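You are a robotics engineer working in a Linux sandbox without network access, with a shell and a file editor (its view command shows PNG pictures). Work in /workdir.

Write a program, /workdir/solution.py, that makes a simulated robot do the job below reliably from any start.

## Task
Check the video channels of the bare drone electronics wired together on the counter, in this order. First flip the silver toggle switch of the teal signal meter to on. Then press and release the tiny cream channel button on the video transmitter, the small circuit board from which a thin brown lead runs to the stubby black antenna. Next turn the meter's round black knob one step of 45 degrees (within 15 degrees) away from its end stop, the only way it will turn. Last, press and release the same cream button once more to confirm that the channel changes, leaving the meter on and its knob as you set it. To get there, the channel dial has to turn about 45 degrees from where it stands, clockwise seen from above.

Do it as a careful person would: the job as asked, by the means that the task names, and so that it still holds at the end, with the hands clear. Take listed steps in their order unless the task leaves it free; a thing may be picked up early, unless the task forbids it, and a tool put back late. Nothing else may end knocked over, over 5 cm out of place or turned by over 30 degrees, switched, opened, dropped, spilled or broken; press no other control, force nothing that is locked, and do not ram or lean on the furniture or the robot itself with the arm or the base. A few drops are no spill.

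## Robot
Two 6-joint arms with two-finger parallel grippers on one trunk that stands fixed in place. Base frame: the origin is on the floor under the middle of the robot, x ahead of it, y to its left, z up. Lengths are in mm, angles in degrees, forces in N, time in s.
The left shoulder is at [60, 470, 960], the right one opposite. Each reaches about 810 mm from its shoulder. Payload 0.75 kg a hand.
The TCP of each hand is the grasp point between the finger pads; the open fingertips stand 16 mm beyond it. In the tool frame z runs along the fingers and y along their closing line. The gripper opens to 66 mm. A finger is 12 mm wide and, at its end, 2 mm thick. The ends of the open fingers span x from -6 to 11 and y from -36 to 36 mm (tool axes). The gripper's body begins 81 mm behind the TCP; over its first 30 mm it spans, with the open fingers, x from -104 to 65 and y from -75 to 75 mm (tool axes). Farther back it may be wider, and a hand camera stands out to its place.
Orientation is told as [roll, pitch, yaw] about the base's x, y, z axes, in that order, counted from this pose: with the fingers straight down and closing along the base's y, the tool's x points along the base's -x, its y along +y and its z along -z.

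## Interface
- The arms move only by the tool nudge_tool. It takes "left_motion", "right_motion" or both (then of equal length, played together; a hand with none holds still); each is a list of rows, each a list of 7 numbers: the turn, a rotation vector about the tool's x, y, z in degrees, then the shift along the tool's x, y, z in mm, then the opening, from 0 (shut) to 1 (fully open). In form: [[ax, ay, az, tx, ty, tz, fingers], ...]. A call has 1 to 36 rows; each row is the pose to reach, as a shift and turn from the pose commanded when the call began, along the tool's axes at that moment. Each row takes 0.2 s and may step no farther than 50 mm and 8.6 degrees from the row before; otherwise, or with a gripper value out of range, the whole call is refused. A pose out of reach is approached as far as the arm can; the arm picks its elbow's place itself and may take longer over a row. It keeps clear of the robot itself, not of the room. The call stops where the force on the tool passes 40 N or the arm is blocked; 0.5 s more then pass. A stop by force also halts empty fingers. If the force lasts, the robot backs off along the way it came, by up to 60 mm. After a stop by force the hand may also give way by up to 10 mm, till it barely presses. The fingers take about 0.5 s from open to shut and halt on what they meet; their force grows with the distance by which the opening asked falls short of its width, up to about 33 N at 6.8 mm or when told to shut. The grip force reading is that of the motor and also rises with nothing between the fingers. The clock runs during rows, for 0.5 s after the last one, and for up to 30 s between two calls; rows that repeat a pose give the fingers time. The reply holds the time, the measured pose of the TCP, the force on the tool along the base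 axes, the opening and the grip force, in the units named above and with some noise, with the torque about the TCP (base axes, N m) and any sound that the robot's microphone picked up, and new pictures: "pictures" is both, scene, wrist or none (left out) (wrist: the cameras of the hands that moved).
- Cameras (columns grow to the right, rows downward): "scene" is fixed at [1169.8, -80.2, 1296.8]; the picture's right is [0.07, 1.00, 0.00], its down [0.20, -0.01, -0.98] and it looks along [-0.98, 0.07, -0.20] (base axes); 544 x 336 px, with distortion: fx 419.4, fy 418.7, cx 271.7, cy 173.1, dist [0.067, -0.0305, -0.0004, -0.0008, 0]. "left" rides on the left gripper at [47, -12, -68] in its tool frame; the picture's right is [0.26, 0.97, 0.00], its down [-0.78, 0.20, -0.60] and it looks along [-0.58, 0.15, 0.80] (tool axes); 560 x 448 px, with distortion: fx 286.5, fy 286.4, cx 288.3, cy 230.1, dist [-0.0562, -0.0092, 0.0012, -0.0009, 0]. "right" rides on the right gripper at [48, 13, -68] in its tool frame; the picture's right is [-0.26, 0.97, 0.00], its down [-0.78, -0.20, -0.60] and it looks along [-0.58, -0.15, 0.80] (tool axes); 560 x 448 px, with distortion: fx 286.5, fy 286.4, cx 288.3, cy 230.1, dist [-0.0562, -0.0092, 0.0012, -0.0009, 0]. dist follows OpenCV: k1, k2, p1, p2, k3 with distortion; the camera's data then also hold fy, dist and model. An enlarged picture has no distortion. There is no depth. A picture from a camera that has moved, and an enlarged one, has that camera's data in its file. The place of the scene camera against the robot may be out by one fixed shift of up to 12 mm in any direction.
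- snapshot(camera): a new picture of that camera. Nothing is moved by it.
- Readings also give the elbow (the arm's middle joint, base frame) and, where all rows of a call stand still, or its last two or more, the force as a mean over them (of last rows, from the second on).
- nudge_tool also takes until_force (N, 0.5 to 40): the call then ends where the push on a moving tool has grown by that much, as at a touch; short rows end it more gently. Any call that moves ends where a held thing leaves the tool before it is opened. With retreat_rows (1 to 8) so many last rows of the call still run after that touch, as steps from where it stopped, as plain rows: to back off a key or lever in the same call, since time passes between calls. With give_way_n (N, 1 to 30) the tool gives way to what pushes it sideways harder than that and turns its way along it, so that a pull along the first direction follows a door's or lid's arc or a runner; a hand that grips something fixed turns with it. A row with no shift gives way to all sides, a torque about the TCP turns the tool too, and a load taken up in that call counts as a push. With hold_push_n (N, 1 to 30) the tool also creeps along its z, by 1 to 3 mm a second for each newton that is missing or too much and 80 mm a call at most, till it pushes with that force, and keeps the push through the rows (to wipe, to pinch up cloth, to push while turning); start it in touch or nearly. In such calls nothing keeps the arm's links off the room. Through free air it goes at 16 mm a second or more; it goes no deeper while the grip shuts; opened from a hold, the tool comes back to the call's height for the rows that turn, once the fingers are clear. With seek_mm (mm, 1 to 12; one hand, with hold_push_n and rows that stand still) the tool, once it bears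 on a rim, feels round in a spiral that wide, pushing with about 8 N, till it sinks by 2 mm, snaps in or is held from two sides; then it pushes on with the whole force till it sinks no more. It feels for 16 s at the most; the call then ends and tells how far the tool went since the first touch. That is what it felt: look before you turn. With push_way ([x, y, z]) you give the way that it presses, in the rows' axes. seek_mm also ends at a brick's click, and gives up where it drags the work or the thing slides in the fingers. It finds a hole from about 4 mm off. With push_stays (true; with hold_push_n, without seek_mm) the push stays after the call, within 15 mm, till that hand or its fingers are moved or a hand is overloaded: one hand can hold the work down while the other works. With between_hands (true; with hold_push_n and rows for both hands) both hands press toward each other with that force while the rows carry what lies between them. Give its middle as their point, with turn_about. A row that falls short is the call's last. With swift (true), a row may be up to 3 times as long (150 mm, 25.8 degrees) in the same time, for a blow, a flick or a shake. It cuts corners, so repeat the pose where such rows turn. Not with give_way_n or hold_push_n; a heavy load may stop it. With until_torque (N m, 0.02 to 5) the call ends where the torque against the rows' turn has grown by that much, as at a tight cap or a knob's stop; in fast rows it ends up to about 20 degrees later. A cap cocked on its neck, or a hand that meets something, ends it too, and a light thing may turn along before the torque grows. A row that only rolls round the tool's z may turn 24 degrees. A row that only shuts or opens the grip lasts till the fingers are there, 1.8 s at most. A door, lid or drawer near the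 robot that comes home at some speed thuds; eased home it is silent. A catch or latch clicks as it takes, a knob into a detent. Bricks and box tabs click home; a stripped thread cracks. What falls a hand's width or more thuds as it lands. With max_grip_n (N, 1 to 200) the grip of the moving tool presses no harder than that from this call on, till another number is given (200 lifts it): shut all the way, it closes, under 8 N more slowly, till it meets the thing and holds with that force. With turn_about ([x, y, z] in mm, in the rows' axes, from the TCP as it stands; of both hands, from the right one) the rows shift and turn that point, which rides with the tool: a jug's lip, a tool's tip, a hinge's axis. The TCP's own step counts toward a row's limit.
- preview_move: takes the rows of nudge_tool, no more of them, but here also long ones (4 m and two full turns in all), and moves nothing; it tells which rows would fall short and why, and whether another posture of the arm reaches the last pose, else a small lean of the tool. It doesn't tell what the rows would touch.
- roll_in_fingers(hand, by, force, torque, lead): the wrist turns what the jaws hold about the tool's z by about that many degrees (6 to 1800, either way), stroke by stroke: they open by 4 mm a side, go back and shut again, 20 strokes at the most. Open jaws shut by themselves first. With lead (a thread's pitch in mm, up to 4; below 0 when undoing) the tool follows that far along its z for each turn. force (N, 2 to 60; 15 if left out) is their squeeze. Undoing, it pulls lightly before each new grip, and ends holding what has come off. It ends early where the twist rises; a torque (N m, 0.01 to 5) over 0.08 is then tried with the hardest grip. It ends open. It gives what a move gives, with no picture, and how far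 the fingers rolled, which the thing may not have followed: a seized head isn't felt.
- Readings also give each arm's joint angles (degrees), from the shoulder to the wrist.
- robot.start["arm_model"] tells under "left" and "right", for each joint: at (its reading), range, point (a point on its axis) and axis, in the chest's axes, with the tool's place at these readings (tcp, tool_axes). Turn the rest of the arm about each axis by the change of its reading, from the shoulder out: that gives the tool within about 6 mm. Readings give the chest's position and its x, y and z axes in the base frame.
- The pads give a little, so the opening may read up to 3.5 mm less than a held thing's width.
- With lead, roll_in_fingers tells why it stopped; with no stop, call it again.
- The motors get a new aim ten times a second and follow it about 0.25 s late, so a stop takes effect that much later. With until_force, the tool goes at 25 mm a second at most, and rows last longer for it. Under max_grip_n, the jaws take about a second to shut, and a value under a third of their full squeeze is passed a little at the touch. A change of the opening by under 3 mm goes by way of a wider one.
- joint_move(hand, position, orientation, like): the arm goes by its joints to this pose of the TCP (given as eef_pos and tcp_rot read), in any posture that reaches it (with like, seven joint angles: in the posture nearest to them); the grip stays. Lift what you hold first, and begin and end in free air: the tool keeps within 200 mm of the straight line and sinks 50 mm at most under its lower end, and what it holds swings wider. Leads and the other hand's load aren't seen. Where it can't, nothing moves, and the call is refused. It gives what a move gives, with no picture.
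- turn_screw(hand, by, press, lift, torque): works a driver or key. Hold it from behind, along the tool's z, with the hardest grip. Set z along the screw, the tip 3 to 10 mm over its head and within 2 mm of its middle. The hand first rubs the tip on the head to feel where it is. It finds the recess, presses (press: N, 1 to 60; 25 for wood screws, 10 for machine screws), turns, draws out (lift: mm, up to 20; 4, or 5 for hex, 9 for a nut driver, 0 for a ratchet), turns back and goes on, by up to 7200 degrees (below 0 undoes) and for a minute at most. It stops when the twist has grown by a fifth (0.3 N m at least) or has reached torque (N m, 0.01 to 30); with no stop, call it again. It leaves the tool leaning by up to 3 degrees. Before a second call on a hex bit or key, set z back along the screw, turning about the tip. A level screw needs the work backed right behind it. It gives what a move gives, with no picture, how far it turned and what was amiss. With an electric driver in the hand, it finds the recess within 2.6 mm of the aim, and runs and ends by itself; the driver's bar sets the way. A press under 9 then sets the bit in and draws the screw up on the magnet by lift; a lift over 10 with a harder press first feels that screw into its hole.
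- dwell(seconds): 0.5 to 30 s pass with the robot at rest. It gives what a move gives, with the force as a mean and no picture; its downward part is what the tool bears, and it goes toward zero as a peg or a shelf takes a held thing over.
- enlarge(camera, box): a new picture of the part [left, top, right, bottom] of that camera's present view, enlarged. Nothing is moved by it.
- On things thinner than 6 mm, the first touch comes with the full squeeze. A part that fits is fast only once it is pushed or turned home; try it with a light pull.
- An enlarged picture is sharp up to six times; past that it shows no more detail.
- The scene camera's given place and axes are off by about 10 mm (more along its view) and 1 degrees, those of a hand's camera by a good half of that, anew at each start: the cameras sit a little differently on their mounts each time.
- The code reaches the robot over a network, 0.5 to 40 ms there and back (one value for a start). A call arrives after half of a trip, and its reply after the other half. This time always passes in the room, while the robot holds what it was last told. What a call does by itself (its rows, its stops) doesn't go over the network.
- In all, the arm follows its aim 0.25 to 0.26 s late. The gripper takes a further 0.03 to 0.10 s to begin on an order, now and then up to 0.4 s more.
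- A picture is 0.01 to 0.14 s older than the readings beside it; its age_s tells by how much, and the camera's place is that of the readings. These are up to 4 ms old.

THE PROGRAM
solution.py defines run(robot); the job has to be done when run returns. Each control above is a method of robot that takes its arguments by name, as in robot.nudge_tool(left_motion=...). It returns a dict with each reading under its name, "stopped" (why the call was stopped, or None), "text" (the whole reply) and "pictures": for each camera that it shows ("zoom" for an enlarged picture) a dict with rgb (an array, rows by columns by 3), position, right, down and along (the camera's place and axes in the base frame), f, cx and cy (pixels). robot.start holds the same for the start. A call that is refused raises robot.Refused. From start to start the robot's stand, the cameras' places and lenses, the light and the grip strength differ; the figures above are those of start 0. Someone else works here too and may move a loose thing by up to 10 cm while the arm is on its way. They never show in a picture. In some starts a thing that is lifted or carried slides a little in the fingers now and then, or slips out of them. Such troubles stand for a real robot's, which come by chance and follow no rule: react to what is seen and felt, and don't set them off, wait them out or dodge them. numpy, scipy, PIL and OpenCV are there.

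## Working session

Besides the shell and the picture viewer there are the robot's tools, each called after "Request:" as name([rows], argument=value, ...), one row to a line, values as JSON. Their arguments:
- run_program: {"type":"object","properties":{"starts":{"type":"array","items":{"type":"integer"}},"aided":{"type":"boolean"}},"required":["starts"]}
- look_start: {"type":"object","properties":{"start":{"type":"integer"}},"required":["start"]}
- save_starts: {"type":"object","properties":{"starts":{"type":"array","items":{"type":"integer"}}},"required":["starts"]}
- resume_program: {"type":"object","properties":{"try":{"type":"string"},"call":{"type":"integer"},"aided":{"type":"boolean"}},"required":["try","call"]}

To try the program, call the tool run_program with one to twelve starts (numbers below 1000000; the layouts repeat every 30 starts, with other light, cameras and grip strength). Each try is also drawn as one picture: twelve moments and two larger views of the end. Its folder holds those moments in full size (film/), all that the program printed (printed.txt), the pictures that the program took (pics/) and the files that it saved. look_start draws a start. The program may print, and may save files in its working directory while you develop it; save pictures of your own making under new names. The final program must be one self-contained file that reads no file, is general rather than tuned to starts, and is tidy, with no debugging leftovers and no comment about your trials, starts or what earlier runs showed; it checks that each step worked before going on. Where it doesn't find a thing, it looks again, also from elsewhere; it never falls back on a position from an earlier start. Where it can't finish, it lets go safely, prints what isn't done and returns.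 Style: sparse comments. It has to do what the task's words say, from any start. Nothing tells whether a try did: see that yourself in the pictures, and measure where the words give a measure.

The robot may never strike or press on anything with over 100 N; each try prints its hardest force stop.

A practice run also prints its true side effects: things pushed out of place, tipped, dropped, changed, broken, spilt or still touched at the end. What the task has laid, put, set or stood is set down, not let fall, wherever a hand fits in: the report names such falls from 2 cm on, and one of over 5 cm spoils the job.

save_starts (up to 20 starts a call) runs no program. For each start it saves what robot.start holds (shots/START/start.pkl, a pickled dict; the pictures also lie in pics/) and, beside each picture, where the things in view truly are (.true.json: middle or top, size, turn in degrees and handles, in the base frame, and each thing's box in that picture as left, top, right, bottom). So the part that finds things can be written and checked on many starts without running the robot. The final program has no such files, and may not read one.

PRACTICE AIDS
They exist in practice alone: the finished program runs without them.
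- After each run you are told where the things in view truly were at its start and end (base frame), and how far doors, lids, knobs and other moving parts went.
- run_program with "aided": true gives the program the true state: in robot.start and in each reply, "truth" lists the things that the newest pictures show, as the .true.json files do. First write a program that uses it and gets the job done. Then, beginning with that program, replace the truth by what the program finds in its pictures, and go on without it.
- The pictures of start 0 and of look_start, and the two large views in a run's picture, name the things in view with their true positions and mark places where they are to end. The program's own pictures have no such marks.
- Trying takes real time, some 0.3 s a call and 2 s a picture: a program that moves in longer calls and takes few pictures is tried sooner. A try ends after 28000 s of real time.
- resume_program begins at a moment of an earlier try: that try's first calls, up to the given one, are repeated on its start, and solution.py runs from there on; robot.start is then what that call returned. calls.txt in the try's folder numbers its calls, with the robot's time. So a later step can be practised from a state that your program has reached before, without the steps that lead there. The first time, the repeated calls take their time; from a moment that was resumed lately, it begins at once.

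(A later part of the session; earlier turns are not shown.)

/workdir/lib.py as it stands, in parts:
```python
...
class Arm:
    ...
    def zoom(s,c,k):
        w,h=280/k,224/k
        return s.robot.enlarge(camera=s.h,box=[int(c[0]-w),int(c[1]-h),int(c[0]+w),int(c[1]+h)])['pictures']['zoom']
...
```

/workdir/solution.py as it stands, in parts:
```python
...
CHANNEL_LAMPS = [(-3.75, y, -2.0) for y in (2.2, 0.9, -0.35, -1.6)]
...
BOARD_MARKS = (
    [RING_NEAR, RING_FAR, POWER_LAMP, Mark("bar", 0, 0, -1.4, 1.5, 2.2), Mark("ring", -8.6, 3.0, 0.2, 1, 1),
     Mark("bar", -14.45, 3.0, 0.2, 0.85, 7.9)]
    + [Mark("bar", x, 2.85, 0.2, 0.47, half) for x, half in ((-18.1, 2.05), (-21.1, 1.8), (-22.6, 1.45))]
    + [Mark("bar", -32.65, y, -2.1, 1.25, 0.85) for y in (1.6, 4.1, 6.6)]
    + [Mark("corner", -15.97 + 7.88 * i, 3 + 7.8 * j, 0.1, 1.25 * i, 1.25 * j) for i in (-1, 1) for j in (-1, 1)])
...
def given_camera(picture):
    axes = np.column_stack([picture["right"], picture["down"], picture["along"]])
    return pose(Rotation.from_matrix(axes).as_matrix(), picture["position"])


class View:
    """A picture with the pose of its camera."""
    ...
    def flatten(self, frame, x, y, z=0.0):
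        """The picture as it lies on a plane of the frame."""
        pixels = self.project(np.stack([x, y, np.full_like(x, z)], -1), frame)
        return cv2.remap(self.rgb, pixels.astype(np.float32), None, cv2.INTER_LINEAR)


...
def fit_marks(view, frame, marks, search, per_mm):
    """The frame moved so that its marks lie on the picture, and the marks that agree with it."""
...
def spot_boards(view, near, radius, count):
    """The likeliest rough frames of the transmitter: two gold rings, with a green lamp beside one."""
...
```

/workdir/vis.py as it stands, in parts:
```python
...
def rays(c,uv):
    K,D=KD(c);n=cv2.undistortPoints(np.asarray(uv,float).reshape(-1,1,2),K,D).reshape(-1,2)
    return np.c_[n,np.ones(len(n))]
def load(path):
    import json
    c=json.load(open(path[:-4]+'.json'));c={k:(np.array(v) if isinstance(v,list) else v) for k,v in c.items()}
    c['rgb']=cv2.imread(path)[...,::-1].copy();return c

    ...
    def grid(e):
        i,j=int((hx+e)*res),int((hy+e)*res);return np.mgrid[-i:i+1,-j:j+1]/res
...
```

```bash
cd /workdir && cat solution.py
```

```text
"""Switches the meter on, presses the channel button, turns the knob one step and presses again.

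Lengths are in mm, angles in degrees, and poses are 4 x 4 matrices.
"""
from collections import namedtuple
from contextlib import suppress
from itertools import chain

import cv2
import numpy as np
from numpy.linalg import inv, norm
from scipy.ndimage import gaussian_filter1d, map_coordinates
from scipy.optimize import least_squares
from scipy.spatial.transform import Rotation

# The fingers end in a blade that runs along the tool's x.
TIP = np.array([2.5, 0.0, 16.0])
BLADE_HALF, BLADE_THICK = 5.0, 1.7
FULL_OPENING = 66.0
FINGERS_DOWN = np.diag([-1.0, 1.0, -1.0])
# Per joint: how far its aim must lead to keep it sliding, and the wiggle that frees it.
FRICTION = np.array([0.1, 1.1, 0.4, 0.2, 0.2, 0.2])
WIGGLE = np.array([0.45, 0.0, 1.1, 0.8, 0.8, 0.8])
SHOULDER = np.eye(6)[1]

# Places that cover what the arms can reach, the middle first, and the camera's distance from what it looks at.
LOOKOUTS = [(x, y) for x in (480, 330, 630) for y in (0, 180, -180, 360, -360, 540, -540)]
FAR_VIEW, NEAR_VIEW = 280, 225
TRIES = 6

Mark = namedtuple("Mark", "kind x y z half_x half_y")

# The meter's frame: the middle of its face, with x from OFF to ON.
METER_SIZE = (120.0, 100.0, 34.0)
SWITCH = np.array([-23.0, 28.3, 0.0])
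LEVER_ON = Mark("disc", *(SWITCH + (6.5, 0, 21.2)), 2.7, 2.7)
KNOB = np.array([-24.0, -18.0, 0.0])
KNOB_RADIUS, KNOB_TOP, KNOB_STEP = 11.8, 16.2, 45
DISPLAY = Mark("display", 24.2, 0, 0.4, 14.9, 38)
METER_MARKS = (
    [Mark("disc", x, y, 0.3, 2, 2) for x in (-55, 55) for y in (-45, 45)]
    + [Mark("corner", DISPLAY.x + (DISPLAY.half_x - 2) * i, (DISPLAY.half_y - 2) * j, DISPLAY.z, 2.1 * i, 2.1 * j)
       for i in (-1, 1) for j in (-1, 1)]
    + [Mark("bar", x, y, 0, 1.15, half) for x, y, half in (
        (-37.0, 28.3, 3.1), (-8.8, 28.2, 2.2), (-24.0, 2.35, 2), (-7.3, -7.85, 2),
        (-7.3, -28.15, 2), (-24.0, -38.3, 2), (-44.25, -17.75, 7.4))]
    + [Mark("bar", 48.2, 0.15, 0, 1.8, 26.4)])

# The transmitter's frame: the top of its button, with x toward the antenna.
BUTTON_HEIGHT = 6.0
RING_NEAR = Mark("ring", -0.92, -5.38, -2.2, 2.65, 2.65)
RING_FAR = Mark("ring", -31.0, -5.38, -2.2, 2.65, 2.65)
POWER_LAMP = Mark("halo", -3.83, -3.5, -2.1, 1.3, 1.3)
CHANNEL_LAMPS = [(-3.75, y, -2.0) for y in (2.2, 0.9, -0.35, -1.6)]
BARE_BOARD = (-4.1, -7.3, -2.2)
BOARD_MARKS = (
    [RING_NEAR, RING_FAR, POWER_LAMP, Mark("bar", 0, 0, -1.4, 1.5, 2.2), Mark("ring", -8.6, 3.0, 0.2, 1, 1),
     Mark("bar", -14.45, 3.0, 0.2, 0.85, 7.9)]
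    + [Mark("bar", x, 2.85, 0.2, 0.47, half) for x, half in ((-18.1, 2.05), (-21.1, 1.8), (-22.6, 1.45))]
    + [Mark("bar", -32.65, y, -2.1, 1.25, 0.85) for y in (1.6, 4.1, 6.6)]
    + [Mark("corner", -15.97 + 7.88 * i, 3 + 7.8 * j, 0.1, 1.25 * i, 1.25 * j) for i in (-1, 1) for j in (-1, 1)])


class Failed(Exception):
    """A step that cannot be finished."""


class Lost(Exception):
    """The thing is no longer where it was last seen, or the hand did not get there."""


def pose(rotation=np.eye(3), position=(0, 0, 0)):
    out = np.eye(4)
    out[:3, :3], out[:3, 3] = rotation, position
    return out


def turn(*vector):
    return Rotation.from_rotvec(vector, degrees=True).as_matrix()


def turn_vector(rotation):
    return Rotation.from_matrix(rotation).as_rotvec(degrees=True)


def offset(six):
    return pose(turn(*six[:3]), six[3:])


def swing(vector, pivot):
    return pose(turn(*vector), pivot - turn(*vector) @ pivot)


def raised(frame, height):
    return pose(position=(0, 0, height)) @ frame


def apply(frame, points):
    return np.asarray(points, float) @ frame[:3, :3].T + frame[:3, 3]


def heading(vector):
    return np.degrees(np.arctan2(vector[1], vector[0]))


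def wrap(angle):
    return (angle + 180) % 360 - 180


def levelled(frame):
    return pose(turn(0, 0, heading(frame[:3, 0])), frame[:3, 3])


def way_to(goal, hand):
    return np.append(turn_vector(goal[:3, :3] @ hand[:3, :3].T), apply(goal, TIP) - apply(hand, TIP))


def miss(goal, hand):
    """How far the fingertips are off, along the goal's axes."""
    return apply(inv(goal) @ hand, TIP) - TIP


def blur(image, sigma):
    return cv2.GaussianBlur(image.astype(np.float32), (0, 0), sigma)


def grid(half_x, half_y, per_mm):
    i, j = int(half_x * per_mm), int(half_y * per_mm)
    return np.mgrid[-i:i + 1, -j:j + 1] / per_mm


def given_camera(picture):
    axes = np.column_stack([picture["right"], picture["down"], picture["along"]])
    return pose(Rotation.from_matrix(axes).as_matrix(), picture["position"])


class View:
    """A picture with the pose of its camera."""

    def __init__(self, picture, camera):
        self.rgb = np.ascontiguousarray(picture["rgb"], np.float32)
        self.size = np.array(self.rgb.shape[1::-1])
        self.camera = camera
        self.focal = np.array([picture["f"], picture.get("fy", picture["f"])])
        self.centre = np.array([picture["cx"], picture["cy"]]) - 0.5
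        self.dist = np.array(picture.get("dist", np.zeros(5)), float)

    def project(self, points, frame=np.eye(4)):
        local = apply(inv(self.camera) @ frame, points)
        x, y = (local[..., k] / np.maximum(local[..., 2], 1) for k in (0, 1))
        k1, k2, p1, p2, k3 = self.dist
        r = np.minimum(x * x + y * y, 2.5)
        gain = 1 + r * (k1 + r * (k2 + r * k3))
        bent = [x * gain + 2 * p1 * x * y + p2 * (r + 2 * x * x), y * gain + 2 * p2 * x * y + p1 * (r + 2 * y * y)]
        return self.centre + self.focal * np.stack(bent, -1)

    def rays(self, pixels):
        bent = (np.reshape(pixels, (-1, 1, 2)) - self.centre) / self.focal
        straight = cv2.undistortPoints(bent, np.eye(3), self.dist).reshape(-1, 2)
        return np.column_stack([straight, np.ones(len(straight))]) @ self.camera[:3, :3].T

    def shows(self, pixels):
        return ((pixels > 3) & (pixels < self.size - 4)).all(-1)

    def flatten(self, frame, x, y, z=0.0):
        """The picture as it lies on a plane of the frame."""
        pixels = self.project(np.stack([x, y, np.full_like(x, z)], -1), frame)
        return cv2.remap(self.rgb, pixels.astype(np.float32), None, cv2.INTER_LINEAR)


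def finger_outline(opening, camera_y):
    """Points on the fingers' silhouette, and its direction there, in the tool frame."""
    points, directions = [], []
    for side in (-1, 1):
        mirror = np.array([1, side, 1])
        outer = TIP + (BLADE_HALF, opening / 2 + BLADE_THICK, 0)
        inner = TIP + (-BLADE_HALF, opening / 2 - 0.08, 0)
        edges = [(outer, (0.2, 0.45, -1), np.linspace(3, 30, 20))]
        if side * camera_y < opening / 2 - 3:
            edges += [(inner, (-0.358, 0.1, -1), np.linspace(2, 40, 20)), (inner, (1, 0, 0), np.linspace(2.5, 7.5, 5))]
        for start, direction, steps in edges:
            points += list((start + np.outer(steps, direction)) * mirror)
            directions += [direction * mirror] * len(steps)
    return np.array(points), np.array(directions)


def rough_mount(view, opening):
    """The camera's place in the tool frame, from the two dark fingertips."""
    grey = view.rgb.mean(2)
    count, labels, stats, _ = cv2.connectedComponentsWithStats(np.uint8(grey < 0.4 * np.percentile(grey, 70)))
    tips = {}
    for label in 1 + np.argsort(-stats[1:, cv2.CC_STAT_AREA])[:2]:
        rays = view.rays(np.argwhere(labels == label)[:, ::-1])
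        rays = rays[rays[:, 2] > 0.3]
        if len(rays):
            rays /= rays[:, 2:]
            side = np.sign(rays[:, 1].mean())
            tips[side] = rays[np.argmax(rays[:, 0] - 0.3 * side * rays[:, 1])]
    if len(tips) < 2:
        return view.camera[:3, 3]
    depth = (opening + BLADE_THICK) / max(tips[1][1] - tips[-1][1], 0.1)
    return TIP + (BLADE_HALF, 0, 0) - depth * (tips[1] + tips[-1]) / 2


def nearest_edges(view, points, directions, search):
    pixels = view.project(points)
    normals = (view.project(points + 0.1 * directions) - pixels)[:, ::-1] * (1, -1)
    normals /= norm(normals, axis=1, keepdims=True)
    lines = pixels[:, None] + np.arange(-search, search, 0.1)[:, None] * normals[:, None]
    grey = blur(view.rgb.mean(2), 0.8)
    ahead, behind = (map_coordinates(grey, (lines + side * normals[:, None]).T[::-1], mode="nearest").T
                     for side in (1, -1))
    contrast = abs(ahead - behind)
    clear = (contrast.max(1) > 20) & view.shows(pixels)
    return points[clear], lines[np.arange(len(lines)), contrast.argmax(1)][clear], normals[clear]


def fit_mount(shots, nominal):
    """The camera's true pose in the tool frame, from (opening, picture) pairs, the widest first."""
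    start = pose(nominal[:3, :3], rough_mount(View(shots[0][1], nominal), shots[0][0]))
    views = [View(picture, start) for _, picture in shots]
    six = np.zeros(6)

    def misfit(six):
        for view in views:
            view.camera = start @ offset(six)
        gaps = [((view.project(points) - found) * normals).sum(1)
                for view, (points, found, normals) in zip(views, edges)]
        return np.concatenate(gaps + [0.3 * six[:3]])

    for search in (12, 8, 4, 3):
        mount = start @ offset(six)
        edges = [nearest_edges(View(picture, mount), *finger_outline(opening, mount[1, 3]), search)
                 for opening, picture in shots]
        if sum(len(points) for points, _, _ in edges) < 90:
            return None
        fit = least_squares(misfit, six, loss="soft_l1", f_scale=0.3)
        six = fit.x
    return start @ offset(six) if np.percentile(abs(fit.fun), 75) < 0.7 else None


def greenness(rgb):
    return rgb[..., 1] - np.maximum(rgb[..., 0], rgb[..., 2])


def correlate(image, shape):
    """How like the shape each part of the image is; nothing where it hardly stands out."""
    contrast = cv2.matchTemplate(image, shape, cv2.TM_CCOEFF) / (shape.var() * shape.size)
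    return cv2.matchTemplate(image, shape, cv2.TM_CCOEFF_NORMED) * (contrast > 8)


def match_mark(view, frame, mark, search, per_mm):
    """How well the mark fits at each shift from its expected place."""
    margin = 5 / per_mm
    half_x, half_y = (np.floor((np.abs(mark[4:]) + margin) * per_mm) + 0.01) / per_mm
    x, y = grid(half_x, half_y, per_mm)
    u, v = x / mark.half_x, y / mark.half_y
    radius = np.hypot(u, v)
    shapes = {"disc": radius < 1, "bar": (abs(u) < 1) & (abs(v) < 1), "corner": (u > 1) | (v > 1)}
    shape = shapes.get(mark.kind, (radius < 1) & (radius > 0.5))
    x, y = grid(half_x + search, half_y + search, per_mm)
    rgb = view.flatten(frame, x + mark.x, y + mark.y, mark.z)
    image = {"halo": greenness(rgb), "corner": rgb[..., 1]}.get(mark.kind, rgb[..., 0])
    return correlate(blur(image, 1.6), blur(shape, 2.0))


def find_mark(view, frame, mark, search, per_mm):
    """The mark's shift from its expected place, or None."""
    if not view.shows(view.project(mark[1:4], frame)):
        return None
    score = match_mark(view, frame, mark, search, per_mm)
    i, j = np.unravel_index(score.argmax(), score.shape)
    if score[i, j] < 0.6 or not (0 < i < score.shape[0] - 1 and 0 < j < score.shape[1] - 1):
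        return None
    between = [(a - c) / (2 * (a - 2 * b + c) - 1e-9) for a, b, c in (score[i - 1:i + 2, j], score[i, j - 1:j + 2])]
    return np.append((np.add((i, j), between) - (np.array(score.shape) - 1) / 2) / per_mm, 0)


def slack(score, pixels):
    return cv2.dilate(np.maximum(score, 0), cv2.getStructuringElement(cv2.MORPH_ELLIPSE, (2 * pixels + 1,) * 2))


def best_shift(score, per_mm):
    peak = np.array(np.unravel_index(score.argmax(), score.shape))
    return np.append((peak - (np.array(score.shape) - 1) / 2) / per_mm, 0)


def fit_marks(view, frame, marks, search, per_mm):
    """The frame moved so that its marks lie on the picture, and the marks that agree with it."""
    together = sum(slack(match_mark(view, frame, mark, search, per_mm), 10) ** 2 for mark in marks)
    start = frame = frame @ pose(position=best_shift(blur(together, 4), per_mm))
    scale = per_mm * norm(view.camera[:3, 3] - frame[:3, 3]) / view.focal[0]

    def misfit(six):
        gaps = scale * (view.project(points, start @ offset(six)) - pixels)
        return np.concatenate([gaps.ravel(), 0.25 * six[:3], 0.05 * six[3:]])

    for span in (16, 8, 5):
        shifts = {mark: find_mark(view, frame, mark, span / per_mm, per_mm) for mark in marks}
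        seen = [mark for mark in marks if shifts[mark] is not None]
        if len(seen) < 4:
            return frame, []
        points = np.array([mark[1:4] for mark in seen])
        pixels = view.project(points + [shifts[mark] for mark in seen], frame)
        fit = least_squares(misfit, np.zeros(6), loss="soft_l1", f_scale=0.8)
        frame = start @ offset(fit.x)
    if norm(fit.x[:3]) > 15:
        return start, []
    return frame, [mark for mark, gap in zip(seen, fit.fun[:-6].reshape(-1, 2)) if norm(gap) < 3.5]


def tealness(rgb):
    return rgb[..., 1] - rgb[..., 0] - np.maximum(rgb[..., 2] - rgb[..., 1], 0)


def goldness(rgb):
    return np.minimum(rgb[..., 0], 1.3 * rgb[..., 1]) - rgb[..., 2]


def spot_meter(view, near):
    """The likeliest rough frame of the meter: a teal face with the display and the knob left out."""
    per_mm, best = 0.4, (-1, None)
    x, y = grid(80, 80, per_mm)
    shapes = {}
    for yaw in range(0, 360, 5):
        u, v, _ = np.moveaxis(np.stack([x, y, 0 * x], -1) @ turn(0, 0, yaw), -1, 0)
        face = (abs(u) < METER_SIZE[0] / 2) & (abs(v) < METER_SIZE[1] / 2)
        display = (abs(u - DISPLAY.x) < DISPLAY.half_x) & (abs(v) < DISPLAY.half_y)
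        shapes[yaw] = blur(face & ~display & (np.hypot(u - KNOB[0], v - KNOB[1]) > KNOB_RADIUS), 1)
    for height in range(-30, 61, 15):
        plane = pose(position=near + (0, 0, height))
        image = blur(tealness(view.flatten(plane, *grid(280, 280, per_mm))), 1)
        for yaw, shape in shapes.items():
            score = correlate(image, shape)
            if score.max() > best[0]:
                best = score.max(), plane @ pose(turn(0, 0, yaw), best_shift(score, per_mm))
    return [best[1]] if best[0] > 0.45 else []


def spot_boards(view, near, radius, count):
    """The likeliest rough frames of the transmitter: two gold rings, with a green lamp beside one."""
    per_mm = 2
    plane = pose(position=near)
    rgb = view.flatten(plane, *grid(radius, radius, per_mm), RING_NEAR.z)
    gold, green = goldness(rgb) + rgb[..., 0], greenness(rgb)
    ring = np.hypot(*grid(3.5, 3.5, per_mm)) / RING_NEAR.half_x
    ring = blur((ring < 1) & (ring > 0.5), 1)
    rings = slack(np.pad(cv2.matchTemplate(gold, ring, cv2.TM_CCOEFF_NORMED), len(ring) // 2) - 0.25, 3)
    lamps = slack(np.minimum(cv2.morphologyEx(blur(green, 1), cv2.MORPH_TOPHAT, np.ones((9, 9))) / 25, 1), 2)

    def seen_from_button(image, mark, yaw):
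        x, y, _ = turn(0, 0, yaw) @ mark[1:4] * per_mm
        return cv2.warpAffine(image, np.float32([[1, 0, -y], [0, 1, -x]]), image.shape[::-1])

    best, yaws = np.zeros_like(gold), np.zeros_like(gold)
< truncated lines 356-463 >
...s, 0, []
        for frame in path:
            before, joints = joints, self.solve(frame, joints)
            lead = np.clip(lead + 8 * (joints - before), -FRICTION, FRICTION)
            rows.append(joints + lead)
        self.follow([self.joints] + rows + rows[-1:] * 3 + [joints] * 2)

    def move(self, goal, step=25.0):
        start, end = self.posture(self.pose), self.posture(goal)
        change = end - start
        count = int(max(norm(change[:3]) / step, (norm(change[3:6]) + abs(change[6])) / 6)) + 1
        self.glide([pose(turn(*blend[3:6]) @ turn(0, 0, blend[6]) @ FINGERS_DOWN, blend[:3])
                    for blend in np.linspace(start, end, count + 1)[1:]])

    def trim(self, goal):
        """Sets the fingertips finely: the sticky shoulder stands still and a fading wiggle frees the other joints."""
        jacobian = self.forward(self.joints)[1] * (1 - SHOULDER)
        weights = np.repeat([0.3, 1], 3)
        change = np.linalg.lstsq(jacobian * weights[:, None], way_to(goal, self.pose) * weights, rcond=1e-3)[0]
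        joints = self.joints + change
        wiggle = WIGGLE * (1, 1, 1, -np.sign(jacobian[3:, 3] @ jacobian[3:, 0]), -1, 1)
        shares = [0] + [(1 - k / 26) * (-1) ** k for k in range(24)] + [0, 0]
        self.follow([joints + wiggle * share for share in shares])

    def place(self, goal, tolerance):
        """Brings the fingertips to the goal by the readings; the tolerance is along the goal's axes."""
        for _ in range(7):
            error = miss(goal, self.pose)
            askew = norm(way_to(goal, self.pose)[:3]) > 5
            if askew or norm(error) > 9:
                self.move(goal, 5)
            elif (abs(error) > tolerance).any():
                self.trim(goal)
            else:
                return

    def dip(self, depths):
        """Lowers the aim by the shoulder alone, so the fingertips keep their place over the counter."""
        rate = self.forward(self.joints)[1][5] @ SHOULDER
        self.play([self.aim - SHOULDER * depth / rate for depth in depths])

    def grip(self, opening, **options):
        self.opening = opening
        self.play([self.aim] * 3, **options)

    def rise(self):
        """Takes the fingertips straight up to travelling height, leaning the hand if the reach asks for it."""
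        tip, height = apply(self.pose, TIP), apply(self.rest, TIP)[2] - 60
        if tip[2] < height - 10:
            across = turn(0, 0, self.bearing(tip)) @ (0, -1, 0)
            goals = [raised(swing(across * angle, tip) @ self.pose, height - tip[2]) for angle in range(60)]
            self.move(next(filter(self.reaches, goals), goals[-1]), 15)

    def travel(self, goal):
        self.rise()
        self.opening = FULL_OPENING
        self.move(goal)

    def park(self):
        if norm(self.pose[:3, 3] - self.rest[:3, 3]) > 30:
            self.travel(self.rest)

    def calibrate(self):
        """Finds where the camera really sits, from the fingers' outline against the bright room."""
        for yaw, lean in ((0, 80), (0, 68), (20, 80), (-20, 80)):
            self.travel(pose(turn(0, 0, yaw) @ turn(0, -lean, 0) @ FINGERS_DOWN,
                             self.shoulder + turn(0, 0, yaw) @ (380, 0, 300)))
            shots = []
            for opening in (FULL_OPENING / 4, FULL_OPENING):
                self.grip(opening)
                self.grip(opening)
                shots.insert(0, (self.width, self.snapshot()))
            self.mount = fit_mount(shots, inv(self.rest) @ given_camera(self.lens))
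            if self.mount is not None:
                return
        raise Failed(f"the {self.side} camera does not show its fingers clearly")

    def snapshot(self):
        return self.call("snapshot", camera=self.side)["pictures"][self.side]

    def look(self, point, radius):
        """A new picture, enlarged to this radius round the point where that is worth it."""
        camera = self.pose @ self.mount
        lens = View(self.lens, camera)
        share = max(radius * lens.focal[1] / norm(point - camera[:3, 3]) / lens.size[1], 1 / 12)
        if share > 0.35:
            return View(self.snapshot(), camera)
        half = lens.size * share
        middle = np.clip(lens.project(point), half, lens.size - half)
        box = [int(value) for value in (*(middle - half), *(middle + half))]
        return View(self.call("enlarge", camera=self.side, box=box)["pictures"]["zoom"], camera)

    def overlook(self, point, distance, spin):
        """Holds the camera above the point, which then shows between the open fingers."""
        if self.mount is None:
            self.calibrate()
        eye = self.mount[:3, 3]
        sight = TIP + (12, 0, 0) - eye
        yaw = self.bearing(point) + (spin if self.side == "left" else -spin)
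        self.travel(self.reaching(point, yaw, eye + distance * sight / norm(sight), lean=15))


class Thing:
    """Something on the counter. `frame` is its pose as the camera of `arm` last saw it, in `view`."""

    def __init__(self, arms):
        self.arms = arms
        self.arm = self.frame = self.view = None

    def track(self, search, guess=None):
        guess = self.frame if guess is None else guess
        view = self.arm.look(apply(guess, self.middle), self.radius + search)
        frame, agreeing = fit_marks(view, guess, self.marks, search, self.per_mm)
        if len(agreeing) < 6:
            raise Lost(f"the {self.name} does not show where it was")
        self.frame, self.view = frame, view

    def inspect(self, point, distance, spin):
        """Looks down on the point with the nearer arm, and finds the thing round it."""
        self.arm, other = sorted(self.arms, key=lambda arm: norm(point - arm.shoulder) - 12 * (arm is self.arm))
        other.park()
        self.arm.overlook(point, distance, spin)
        known = [self.frame] if self.frame is not None and norm(self.frame[:3, 3] - point) < 50 else []
        for guess in chain(known, self.guesses(point)):
            with suppress(Lost):
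                return self.track(18, guess)
        raise Lost(f"the {self.name} is not in view")

    def locate(self):
        """Leaves a camera straight over the thing, searching the counter if need be."""
        for spin in (150, 90):
            lookouts = [np.array([x, y, self.likely_height()]) for x, y in LOOKOUTS]
            if self.frame is not None:
                lookouts.sort(key=lambda point: norm(point - self.frame[:3, 3]))
                with suppress(Lost):
                    return self.inspect(self.frame[:3, 3], NEAR_VIEW, spin)
            for point in lookouts:
                with suppress(Lost):
                    self.inspect(point, FAR_VIEW, spin)
                    return self.inspect(self.frame[:3, 3], NEAR_VIEW, spin)
        raise Failed(f"the {self.name} was not found")

    def hand(self):
        return inv(self.frame) @ self.arm.pose

    def reaching(self, point, yaw, **options):
        level = levelled(self.frame)
        return inv(level) @ self.arm.reaching(apply(level, point), yaw, **options)

    def goal(self, hand):
        """The reading that puts the hand at this pose on the thing.

        The thing lies level, so a tilt that it seems to have is the camera's and must not slant the way there.
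        """
        way = way_to(hand, self.hand())[3:]
        self.frame = pose(position=(levelled(self.frame) - self.frame)[:3, :3] @ way) @ self.frame
        return self.frame @ hand

    def approach(self, point, yaw, **options):
        self.arm.move(self.goal(self.reaching((*point[:2], 105), yaw, **options)))
        self.track(15)

    def servo(self, hand, tolerance):
        """Brings the hand to this pose on the thing by sight; the tolerance is along the hand's axes."""
        for _ in range(5):
            self.arm.place(self.goal(hand), 0.8 * np.array(tolerance))
            self.track(8)
            if (abs(miss(hand, self.hand())) < tolerance).all():
                return
        raise Lost(f"the hand does not settle over the {self.name}")


class Meter(Thing):
    name, marks, per_mm, middle, radius = "meter", METER_MARKS, 4, (0, 0, 0), 75
    dial_goal = None

    def likely_height(self):
        return self.arms[0].shoulder[2]

    def guesses(self, near):
        yield from spot_meter(self.arm.look(near, 300), near)

    def is_on(self):
        """Whether the lever stands at ON and the display shows writing."""
        lever = match_mark(self.view, self.frame, LEVER_ON, 1.5, self.per_mm).max()
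        x, y = grid(DISPLAY.half_x - 4, DISPLAY.half_y - 4, 3)
        green = blur(self.view.flatten(self.frame, x + DISPLAY.x, y, DISPLAY.z)[..., 1], 1)
        writing = np.percentile(cv2.morphologyEx(green, cv2.MORPH_TOPHAT, np.ones((31, 31))), 92)
        return lever > 0.8 and writing > 40

    def dial(self):
        """The clockwise angle of the knob's white pointer."""
        angles, radii = np.mgrid[0:360, 3:9.6:0.5]
        cos, sin = np.cos(np.radians(angles)), np.sin(np.radians(angles))
        left, middle, right = (
            self.view.flatten(self.frame, KNOB[0] + radii * sin + aside * cos, KNOB[1] + radii * cos - aside * sin,
                              KNOB_TOP).min(2) for aside in (-2, 0, 2))
        ridge = gaussian_filter1d((middle - np.maximum(left, right)).mean(1), 4, mode="wrap")
        if ridge.max() < 15:
            raise Lost("the knob's pointer does not show")
        return wrap(float(ridge.argmax()))

    def turn_to_go(self):
        if self.dial_goal is None:
            self.dial_goal = self.dial() + KNOB_STEP
        return wrap(self.dial_goal - self.dial())

    def is_stepped(self):
        return abs(self.turn_to_go()) < 8

    def flip_switch(self):
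        """Pushes the lever with the shut fingers, slightly downward so that the light meter keeps its hold."""
        arm = self.arm
        bearing = arm.bearing(apply(self.frame, SWITCH))
        spins = [wrap(heading(self.frame[:3, 0]) + side - bearing) for side in (-90, 90)]
        yaw = bearing + max((spin for spin in spins if abs(spin) < 165), key=abs)
        start, end = SWITCH + (-18, 0, 16), SWITCH + (0.5, 0, 10)
        self.approach(SWITCH, yaw)
        above = self.reaching(SWITCH + (0, 0, 50), yaw)
        self.servo(above, 5)
        arm.grip(1)

        def at(point):
            return self.goal(pose(position=point - apply(above, TIP)) @ above)

        arm.move(at(start + (-3, 0, 18)), 5)
        arm.place(at(start), 2)
        arm.move(at(end), 1.5)
        arm.move(at(end + (-14, 0, 25)), 5)

    def turn_knob(self):
        arm = self.arm
        angle = np.clip(self.turn_to_go(), -60, 60)
        yaw = arm.bearing(apply(self.frame, KNOB)) + angle / 2
        self.approach(KNOB, yaw, toward=yaw)
        arm.opening = loose = 2 * KNOB_RADIUS + 20
        self.servo(self.reaching(KNOB + (0, 0, KNOB_TOP + 12), yaw, toward=yaw), 4)
        arm.place(self.goal(self.reaching(KNOB + (0, 0, 7.5), yaw, toward=yaw)), (1.4, 1, 1.6))
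        try:
            arm.grip(0, max_grip_n=10)
            if abs(arm.width - 2 * KNOB_RADIUS) > 4:
                raise Lost("the fingers did not close on the knob")
            axis, pivot = -self.frame[:3, 2], apply(self.frame, KNOB)
            arm.glide([swing(axis * part, pivot) @ arm.pose for part in np.linspace(0, angle, 25)[1:]])
        finally:
            arm.grip(loose)


class Transmitter(Thing):
    name, marks, per_mm, middle, radius = "transmitter", BOARD_MARKS, 10, (-15, 2, 0), 20

    def __init__(self, meter):
        super().__init__(meter.arms)
        self.meter = meter
        self.lit = None
        self.strokes = self.confirmed = 0

    def likely_height(self):
        return self.meter.frame[2, 3] - METER_SIZE[2] + BUTTON_HEIGHT

    def guesses(self, near):
        yield from spot_boards(self.arm.look(near, 140), near, 160, 3)

    def redness(self, point):
        x, y = grid(0.4, 0.3, 10)
        return self.view.flatten(self.frame, x + point[0], y + point[1], point[2])[..., 0].mean()

    def presses(self):
        """How many presses the channel lamps have confirmed."""
        glows = [self.redness(point) for point in CHANNEL_LAMPS]
        threshold = (max(*glows, self.redness(POWER_LAMP[1:4])) + self.redness(BARE_BOARD)) / 2
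        lit = [glow > threshold for glow in glows]
        if self.strokes and lit != self.lit:
            self.confirmed, self.strokes = self.confirmed + 1, 0
        self.lit = lit
        return self.confirmed

    def press_button(self):
        """Presses with the edge of the shut fingers, which fits between the shield and the antenna plug."""
        arm = self.arm
        spot, yaw = np.array([2.6, -0.2, 0]), heading(self.frame[:3, 0])
        self.approach(spot + (-30, 0, 0), yaw)
        self.servo(self.reaching(spot + (-8, 0, 40), yaw), 6)
        arm.opening = 1
        self.servo(self.reaching(spot + (0, 0, 17), yaw), (1.2, 0.7, 4))
        for _ in range(12):
            if apply(self.hand(), TIP)[2] > 8:
                arm.dip((1, 2, 3, 3))
        self.track(5)
        *aside, gap = apply(self.hand(), TIP) - spot
        if (np.abs(aside) > (2.2, 1.3)).any():
            raise Lost("the fingertips drifted off the button")
        self.strokes += 1
        # A firm stroke and a brisk release keep the contact from bouncing.
        arm.dip(np.linspace(0, gap + 5 + self.strokes, 4)[1:])
        arm.dip((-20, -40, -50))


def carry_out(thing, is_done, act):
    """Acts on the thing till a fresh look shows the step done."""
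    for tries_left in range(TRIES, -1, -1):
        try:
            thing.locate()
            if is_done():
                return
            if tries_left:
                act()
        except Lost as trouble:
            print(f"Looking again: {trouble}.")
    raise Failed(f"the {thing.name} does not show it after {TRIES} tries")


def run(robot):
    arms = [Arm(robot, side) for side in ("right", "left")]
    meter = Meter(arms)
    transmitter = Transmitter(meter)
    steps = [
        ("switch the meter on", meter, meter.is_on, meter.flip_switch),
        ("press the channel button", transmitter, lambda: transmitter.presses() >= 1, transmitter.press_button),
        ("turn the knob one step", meter, meter.is_stepped, meter.turn_knob),
        ("press the button again", transmitter, lambda: transmitter.presses() >= 2, transmitter.press_button),
        ("leave the meter on", meter, meter.is_on, meter.flip_switch),
        ("leave the knob as set", meter, meter.is_stepped, meter.turn_knob),
    ]
    try:
        while steps:
            carry_out(*steps[0][1:])
            steps.pop(0)
    except Failed as trouble:
        print(f"Stopped: {trouble}. Not done: {'; '.join(step[0] for step in steps)}.")
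    finally:
        for arm in arms:
            try:
                arm.park()
            except Lost as trouble:
                print(f"The {arm.side} hand is not clear: {trouble}.")
```

```bash
cd /workdir && cat vis.py | head -40; cat runs/027_start40013/calls.txt | cut -c1-140 | sed -n 45,150p; cat runs/027_start40013/pics/067_zoom.json; nproc
```

```text
import numpy as np, cv2
from scipy.spatial.transform import Rotation as Rot
from scipy.optimize import least_squares
from scipy.ndimage import map_coordinates
def pose(R=np.eye(3),p=(0,0,0)):
    T=np.eye(4);T[:3,:3]=R;T[:3,3]=p;return T
def rv(v): return Rot.from_rotvec(v,degrees=True).as_matrix()
def step(x): return pose(rv(x[:3]),x[3:6])
inv=np.linalg.inv
def app(T,P): return np.asarray(P,float)@T[:3,:3].T+T[:3,3]
def campose(c): 
    return pose(Rot.from_matrix(np.c_[c['right'],c['down'],c['along']]).as_matrix(),c['position'])
def KD(c): return np.array([[c['f'],0,c['cx']-.5],[0,c.get('fy',c['f']),c['cy']-.5],[0,0,1.]]),np.array(c.get('dist',np.zeros(5)),float)
def project(c,P):
    P=np.asarray(P,float);z=np.maximum(P[...,2],1);x,y=P[...,0]/z,P[...,1]/z
    K,(k1,k2,p1,p2,k3)=KD(c);r=np.minimum(x*x+y*y,2.5);s=1+r*(k1+r*(k2+r*k3))
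    return np.stack([K[0,2]+K[0,0]*(x*s+2*p1*x*y+p2*(r+2*x*x)),K[1,2]+K[1,1]*(y*s+p1*(r+2*y*y)+2*p2*x*y)],-1)
def rays(c,uv):
    K,D=KD(c);n=cv2.undistortPoints(np.asarray(uv,float).reshape(-1,1,2),K,D).reshape(-1,2)
    return np.c_[n,np.ones(len(n))]
def load(path):
    import json
    c=json.load(open(path[:-4]+'.json'));c={k:(np.array(v) if isinstance(v,list) else v) for k,v in c.items()}
    c['rgb']=cv2.imread(path)[...,::-1].copy();return c

TIP_X=(-2.5,7.5);TIP_Z=16.;TIP_T=1.7
def finger_edges(w,camy):
    P,D=[],[]
    for s in(-1,1):
        y=w/2-.08;front=np.array([TIP_X[1],y,TIP_Z]);rear=np.array([TIP_X[0],y,TIP_Z])
        L=[(front+[0,1.74,0],(.2,.45,-1),np.linspace(3,30,20))]
        if s*camy<y-3: L+=[(rear,(-.358,.1,-1),np.linspace(2,40,20)),(rear,(1,0,0),np.linspace(2.5,7.5,5))]
        for p,d,ts in L:
            for t in ts: P.append((p+t*np.array(d))*[1,s,1]);D.append(np.array(d)*[1,s,1])
    return np.array(P),np.array(D)
def calibrate(shots,N):
    w,c=max(shots,key=lambda s:s[0])
    g=c['rgb'].mean(2);n,lab,st,_=cv2.connectedComponentsWithStats((g<.4*np.percentile(g,70)).astype(np.uint8))
    tips=[]
    for i in 1+np.argsort(-st[1:,4])[:2]:
45 95.6 s enlarge
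46 104.2 s nudge_tool
47 105.5 s nudge_tool
48 105.5 s enlarge
49 110.1 s nudge_tool
50 110.1 s enlarge
51 113.3 s nudge_tool
52 113.3 s enlarge
53 114.8 s nudge_tool
54 116.1 s nudge_tool
55 117.5 s nudge_tool
56 118.8 s nudge_tool
57 120.1 s nudge_tool
58 121.4 s nudge_tool
59 122.7 s nudge_tool
60 124.0 s nudge_tool
61 124.0 s enlarge
62 125.3 s nudge_tool
63 126.5 s nudge_tool
64 129.9 s nudge_tool
65 137.7 s nudge_tool
66 139.0 s nudge_tool
67 139.0 s enlarge
68 146.3 s nudge_tool
69 152.9 s nudge_tool
70 152.9 s enlarge
71 160.9 s nudge_tool
72 161.6 s nudge_tool
73 161.6 s enlarge
74 166.5 s nudge_tool
75 172.4 s nudge_tool
76 172.4 s snapshot
77 175.3 s nudge_tool
78 181.2 s nudge_tool
79 187.1 s nudge_tool
80 189.7 s nudge_tool
81 196.2 s nudge_tool
82 197.5 s nudge_tool
83 200.7 s nudge_tool
84 207.2 s nudge_tool
85 207.2 s enlarge
86 214.0 s nudge_tool
87 220.6 s nudge_tool
88 220.6 s enlarge
89 229.0 s nudge_tool
90 230.3 s nudge_tool
91 230.3 s enlarge
92 235.2 s nudge_tool
93 235.2 s enlarge
94 238.2 s nudge_tool
95 244.1 s nudge_tool
96 250.1 s nudge_tool
97 250.1 s enlarge
98 251.6 s nudge_tool
99 252.9 s nudge_tool
100 254.2 s nudge_tool
101 255.6 s nudge_tool
102 256.9 s nudge_tool
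103 258.2 s nudge_tool
104 259.5 s nudge_tool
105 259.5 s enlarge
106 260.8 s nudge_tool
107 261.9 s nudge_tool
108 265.2 s nudge_tool
109 273.1 s nudge_tool
110 274.4 s nudge_tool
111 274.4 s enlarge
112 281.7 s nudge_tool
113 288.2 s nudge_tool
114 288.2 s enlarge
115 290.4 s nudge_tool
116 290.4 s enlarge
117 297.1 s nudge_tool
{"position": [517.7, 215.3, 1036.4], "right": [0.8365, 0.519, 0.1757], "down": [0.2669, -0.666, 0.6966], "along": [0.4785, -0.5358, -0.6956], "f": 760.3, "cx": 235.0, "cy": 527.9, "age_s": 0.022}2
```

```bash
cd /workdir && sed -n 352,466p solution.py; for d in runs/027_*; do cmp $d/solution.py solution.py; wc -c $d/printed.txt; done
```

```text
        x, y, _ = turn(0, 0, yaw) @ mark[1:4] * per_mm
        return cv2.warpAffine(image, np.float32([[1, 0, -y], [0, 1, -x]]), image.shape[::-1])

    best, yaws = np.zeros_like(gold), np.zeros_like(gold)
    for yaw in range(0, 360, 4):
        score = blur(seen_from_button(rings, RING_NEAR, yaw) * seen_from_button(rings, RING_FAR, yaw)
                     * seen_from_button(lamps, POWER_LAMP, yaw), 2)
        yaws[score > best] = yaw
        best = np.maximum(best, score)
    frames = []
    for _ in range(count):
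        row, column = np.unravel_index(best.argmax(), best.shape)
        frames.append(plane @ pose(turn(0, 0, yaws[row, column]), best_shift(best, per_mm)))
        cv2.circle(best, (int(column), int(row)), 6 * per_mm, 0, -1)
    return frames


class Arm:
    """One arm. `pose` and `joints` are its readings, `aim` the joint angles last commanded."""

    def __init__(self, robot, side):
        self.robot, self.side = robot, side
        model = robot.start["arm_model"][side]
        chest = pose(np.transpose(robot.start["chest axes"]), robot.start["chest position"])
        used = [k for k, axis in enumerate(model["axis"]) if norm(axis) > 0.5]
        self.points = apply(chest, model["point"])[used]
        self.axes = [axis / norm(axis) for axis in np.array(model["axis"])[used] @ chest[:3, :3].T]
        self.rest_joints = self.joints = self.aim = np.array(model["at"])[used]
        self.rest = self.pose = self.reported_pose(robot.start)
        self.shoulder = self.points[1]
        self.wrist = apply(inv(self.rest), self.points[4])
        self.reach = 0.96 * (norm(self.points[2] - self.shoulder) + norm(self.points[4] - self.points[2]))
        self.sag = np.zeros(6)
        self.opening = self.width = FULL_OPENING
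        self.lens = robot.start["pictures"][side]
        self.mount = None

    def reported_pose(self, reply):
        rotation = Rotation.from_euler("xyz", reply[self.side + "_tcp_rot"], degrees=True).as_matrix()
        return pose(rotation @ FINGERS_DOWN, reply[self.side + "_eef_pos"])

    def forward(self, joints):
        """The tool's pose at these joint angles, and its Jacobian (turn, then shift of the fingertips)."""
        frame, axes, points = np.eye(4), [], []
        for axis, point, angle in zip(self.axes, self.points, joints - self.rest_joints):
            axes.append(frame[:3, :3] @ axis)
            points.append(apply(frame, point))
            frame = frame @ swing(axis * angle, point)
        frame = frame @ self.rest
        return frame, np.hstack([axes, np.radians(np.cross(axes, apply(frame, TIP) - points))]).T

    def solve(self, goal, joints):
        for _ in range(40):
            frame, jacobian = self.forward(joints)
            error = way_to(goal, frame)
            if abs(error).max() < 1e-3:
                break
            change = np.linalg.solve(jacobian.T @ jacobian + 1e-4 * np.eye(6), jacobian.T @ error)
            joints = joints + change * min(1, 10 / abs(change).max())
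        return joints

    def bearing(self, point):
        return heading(point - self.shoulder)

    def reaches(self, goal):
        return norm(apply(goal, self.wrist) - self.shoulder) < self.reach

    def reaching(self, point, yaw, held=TIP, lean=0.0, toward=None):
        """The tool pose that puts `held` at the point, leaning no more than the reach asks for."""
        toward = self.bearing(point) if toward is None else toward
        for angle in np.arange(lean, 65):
            rotation = turn(0, 0, toward) @ turn(0, -angle, 0) @ turn(0, 0, yaw - toward) @ FINGERS_DOWN
            goal = pose(rotation, point - rotation @ held)
            if self.reaches(goal):
                return goal
        raise Lost("it is out of reach")

    def call(self, control, **arguments):
        try:
            return getattr(self.robot, control)(**arguments)
        except self.robot.Refused as refusal:
            raise Lost(f"{control} was refused ({refusal})") from None

    def play(self, path, **options):
        for first in range(0, len(path), 36):
            part = path[first:first + 36]
            back = inv(self.forward(self.aim)[0])
            steps = [back @ self.forward(joints)[0] for joints in part]
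            rows = [[*turn_vector(step[:3, :3]), *step[:3, 3], self.opening / FULL_OPENING] for step in steps]
            reply = self.call("nudge_tool", **{self.side + "_motion": np.round(rows, 4).tolist()}, **options)
            self.pose = self.reported_pose(reply)
            self.joints = self.solve(self.pose, part[-1])
            self.aim = self.joints if reply["stopped"] else part[-1]
            self.width = reply[self.side + "_width"]
            if reply["stopped"]:
                raise Lost(f"the arm was stopped ({reply['stopped']})")

    def follow(self, path):
        """Plays the joint angles with the sag made up for, and learns the sag from where they end."""
        self.play([joints + self.sag for joints in path])
        self.sag = self.sag + np.clip((path[-1] - self.joints) / 2, -0.7, 0.7)

    def posture(self, frame):
        """Position, lean and yaw of a tool pose; blending these never winds the wrist past its stops."""
        lean = Rotation.align_vectors([frame[:3, 2]], [(0, 0, -1)])[0]
        bearing = self.bearing(apply(frame, self.wrist))
        yaw = bearing + wrap(heading(-lean.inv().apply(frame[:3, 0])) - bearing)
        return np.concatenate([frame[:3, 3], lean.as_rotvec(degrees=True), [yaw]])

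    def glide(self, path):
        """Follows the poses with each joint's aim ahead by its friction."""
        joints, lead, rows = self.joints, 0, []
        for frame in path:
            before, joints = joints, self.solve(frame, joints)
            lead = np.clip(lead + 8 * (joints - before), -FRICTION, FRICTION)
0 runs/027_start106671/printed.txt
0 runs/027_start217784/printed.txt
0 runs/027_start328897/printed.txt
0 runs/027_start40013/printed.txt
0 runs/027_start439900/printed.txt
0 runs/027_start51126/printed.txt
0 runs/027_start540018/printed.txt
0 runs/027_start62239/printed.txt
0 runs/027_start651123/printed.txt
0 runs/027_start73342/printed.txt
0 runs/027_start84455/printed.txt
0 runs/027_start95568/printed.txt
```

```bash
cd /workdir && cat > v27.py <<'EOF'
import glob, sys, pickle
import numpy as np, cv2
from solution import *
from vis import load
np.set_printoptions(precision=0,suppress=True,linewidth=170)
rows=[]
for d in sorted(glob.glob('runs/027_*'),key=lambda s:int(s.split('start')[1])):
    out=[]
    for f in sorted(glob.glob(d+'/pics/*zoom.png')):
        c=load(f)
        if c['f']<1200 or c['position'][2]<1130: continue
        v=View(c,given_camera(c))
        r=v.rays(v.size/2)[0];p=v.camera[:3,3]+r*(946-v.camera[2,3])/r[2]
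        ok=None
        for dz in (0,-12,12):
            q=v.camera[:3,3]+r*(946+dz-v.camera[2,3])/r[2]
            for g in spot_boards(v,q,45,2):
                F,ag=fit_marks(v,g,BOARD_MARKS,5,10)
                if len(ag)>=9: ok=F;break
            if ok is not None:break
        if ok is None: continue
        x,y=grid(.4,.3,10)
        gl=np.array([v.flatten(ok,x+p[0],y+p[1],p[2])[...,0].mean() for p in CHANNEL_LAMPS])
        x,y=grid(4.5,7,11)
        im=v.flatten(ok,x-2,y-1,-2.0)
        out.append((f[-12:-9],gl,np.uint8(np.clip(im,0,255))))
    print(d,[(o[0],o[1]) for o in out],flush=True)
    rows.append((d,out))
pickle.dump(rows,open('v27.pkl','wb'))
n=max(len(o) for _,o in rows)
h,w=rows[0][1][0][2].shape[:2]
M=np.zeros((6*(h+18),2*(n*(w+2)+20),3),np.uint8)
for i,(d,out) in enumerate(rows):
    for j,(k,_,im) in enumerate(out):
        y0=(i%6)*(h+18);x0=(i//6)*(n*(w+2)+20)+j*(w+2)
        M[y0+16:y0+16+h,x0:x0+w]=im
        cv2.putText(M,d.split('start')[1]+' #'+k,(x0,y0+12),0,.42,(255,255,255),1)
cv2.imwrite('v27.png',M[...,::-1])
EOF
time python3 v27.py
```

```text
runs/027_start40013 [('055', array([249., 251., 251.,  89.], dtype=float32)), ('058', array([243., 248., 248.,  68.], dtype=float32)), ('086', array([250., 252., 252., 251.], dtype=float32)), ('113', array([242., 247., 247., 243.], dtype=float32)), ('140', array([240.,  68.,  54.,  51.], dtype=float32))]
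runs/027_start51126 [('036', array([248., 250., 251., 126.], dtype=float32)), ('074', array([252., 254., 254., 253.], dtype=float32)), ('101', array([251., 253., 253., 252.], dtype=float32)), ('125', array([245.,  94.,  76.,  72.], dtype=float32))]
runs/027_start62239 [('052', array([245., 252., 250.,  73.], dtype=float32)), ('055', array([237., 245., 246.,  73.], dtype=float32)), ('082', array([242., 247., 247., 244.], dtype=float32)), ('107', array([238., 241., 240., 238.], dtype=float32)), ('131', array([230.,  68.,  50.,  46.], dtype=float32))]
runs/027_start73342 [('052', array([242., 249., 246.,  89.], dtype=float32)), ('054', array([245., 251., 251.,  96.], dtype=float32)), ('083', array([244., 248., 249., 246.], dtype=float32)), ('108', array([245., 250., 249., 248.], dtype=float32)), ('132', array([231.,  84.,  65.,  61.], dtype=float32))]
runs/027_start84455 [('055', array([219., 223., 224.,  62.], dtype=float32)), ('057', array([242., 246., 245.,  70.], dtype=float32)), ('085', array([234., 238., 237., 234.], dtype=float32)), ('115', array([224., 231., 231., 228.], dtype=float32)), ('143', array([242.,  69.,  52.,  47.], dtype=float32))]
runs/027_start95568 [('057', array([245., 249., 248.,  81.], dtype=float32)), ('059', array([244., 249., 248.,  86.], dtype=float32)), ('088', array([242., 248., 248., 246.], dtype=float32)), ('111', array([235., 242., 242., 237.], dtype=float32)), ('135', array([243.,  79.,  60.,  55.], dtype=float32))]
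runs/027_start106671 [('053', array([207., 209., 207., 103.], dtype=float32)), ('055', array([206., 209., 206.,  70.], dtype=float32)), ('085', array([222., 224., 224., 221.], dtype=float32)), ('112', array([241., 245., 245., 241.], dtype=float32)), ('139', array([207.,  69.,  56.,  53.], dtype=float32))]
runs/027_start217784 [('052', array([231., 237., 235.,  80.], dtype=float32)), ('054', array([234., 242., 241.,  74.], dtype=float32)), ('082', array([243., 247., 247., 244.], dtype=float32)), ('108', array([248., 252., 252., 252.], dtype=float32)), ('131', array([237.,  71.,  53.,  50.], dtype=float32))]
runs/027_start328897 [('052', array([245., 248., 248.,  82.], dtype=float32)), ('054', array([221., 227., 226.,  64.], dtype=float32)), ('085', array([247., 252., 252., 250.], dtype=float32)), ('111', array([245., 250., 251., 249.], dtype=float32)), ('146', array([218.,  61.,  46.,  44.], dtype=float32))]
runs/027_start439900 [('051', array([239., 245., 244.,  98.], dtype=float32)), ('053', array([230., 233., 233.,  85.], dtype=float32)), ('078', array([239., 242., 242., 240.], dtype=float32)), ('102', array([239., 241., 240., 238.], dtype=float32)), ('126', array([241.,  87.,  68.,  64.], dtype=float32))]
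runs/027_start540018 [('051', array([244., 249., 248.,  76.], dtype=float32)), ('053', array([242., 249., 250.,  79.], dtype=float32)), ('057', array([240., 247., 247.,  72.], dtype=float32)), ('078', array([249., 251., 252., 250.], dtype=float32)), ('103', array([244., 251., 251., 248.], dtype=float32)), ('131', array([242.,  74.,  54.,  50.], dtype=float32))]
runs/027_start651123 [('034', array([239., 244., 243., 137.], dtype=float32)), ('047', array([243., 249., 247.,  88.], dtype=float32)), ('079', array([233., 236., 236., 231.], dtype=float32)), ('110', array([249., 253., 252., 251.], dtype=float32)), ('138', array([246.,  90.,  70.,  66.], dtype=float32))]
real	0m42.042s
user	0m41.613s
sys	0m0.306s
```

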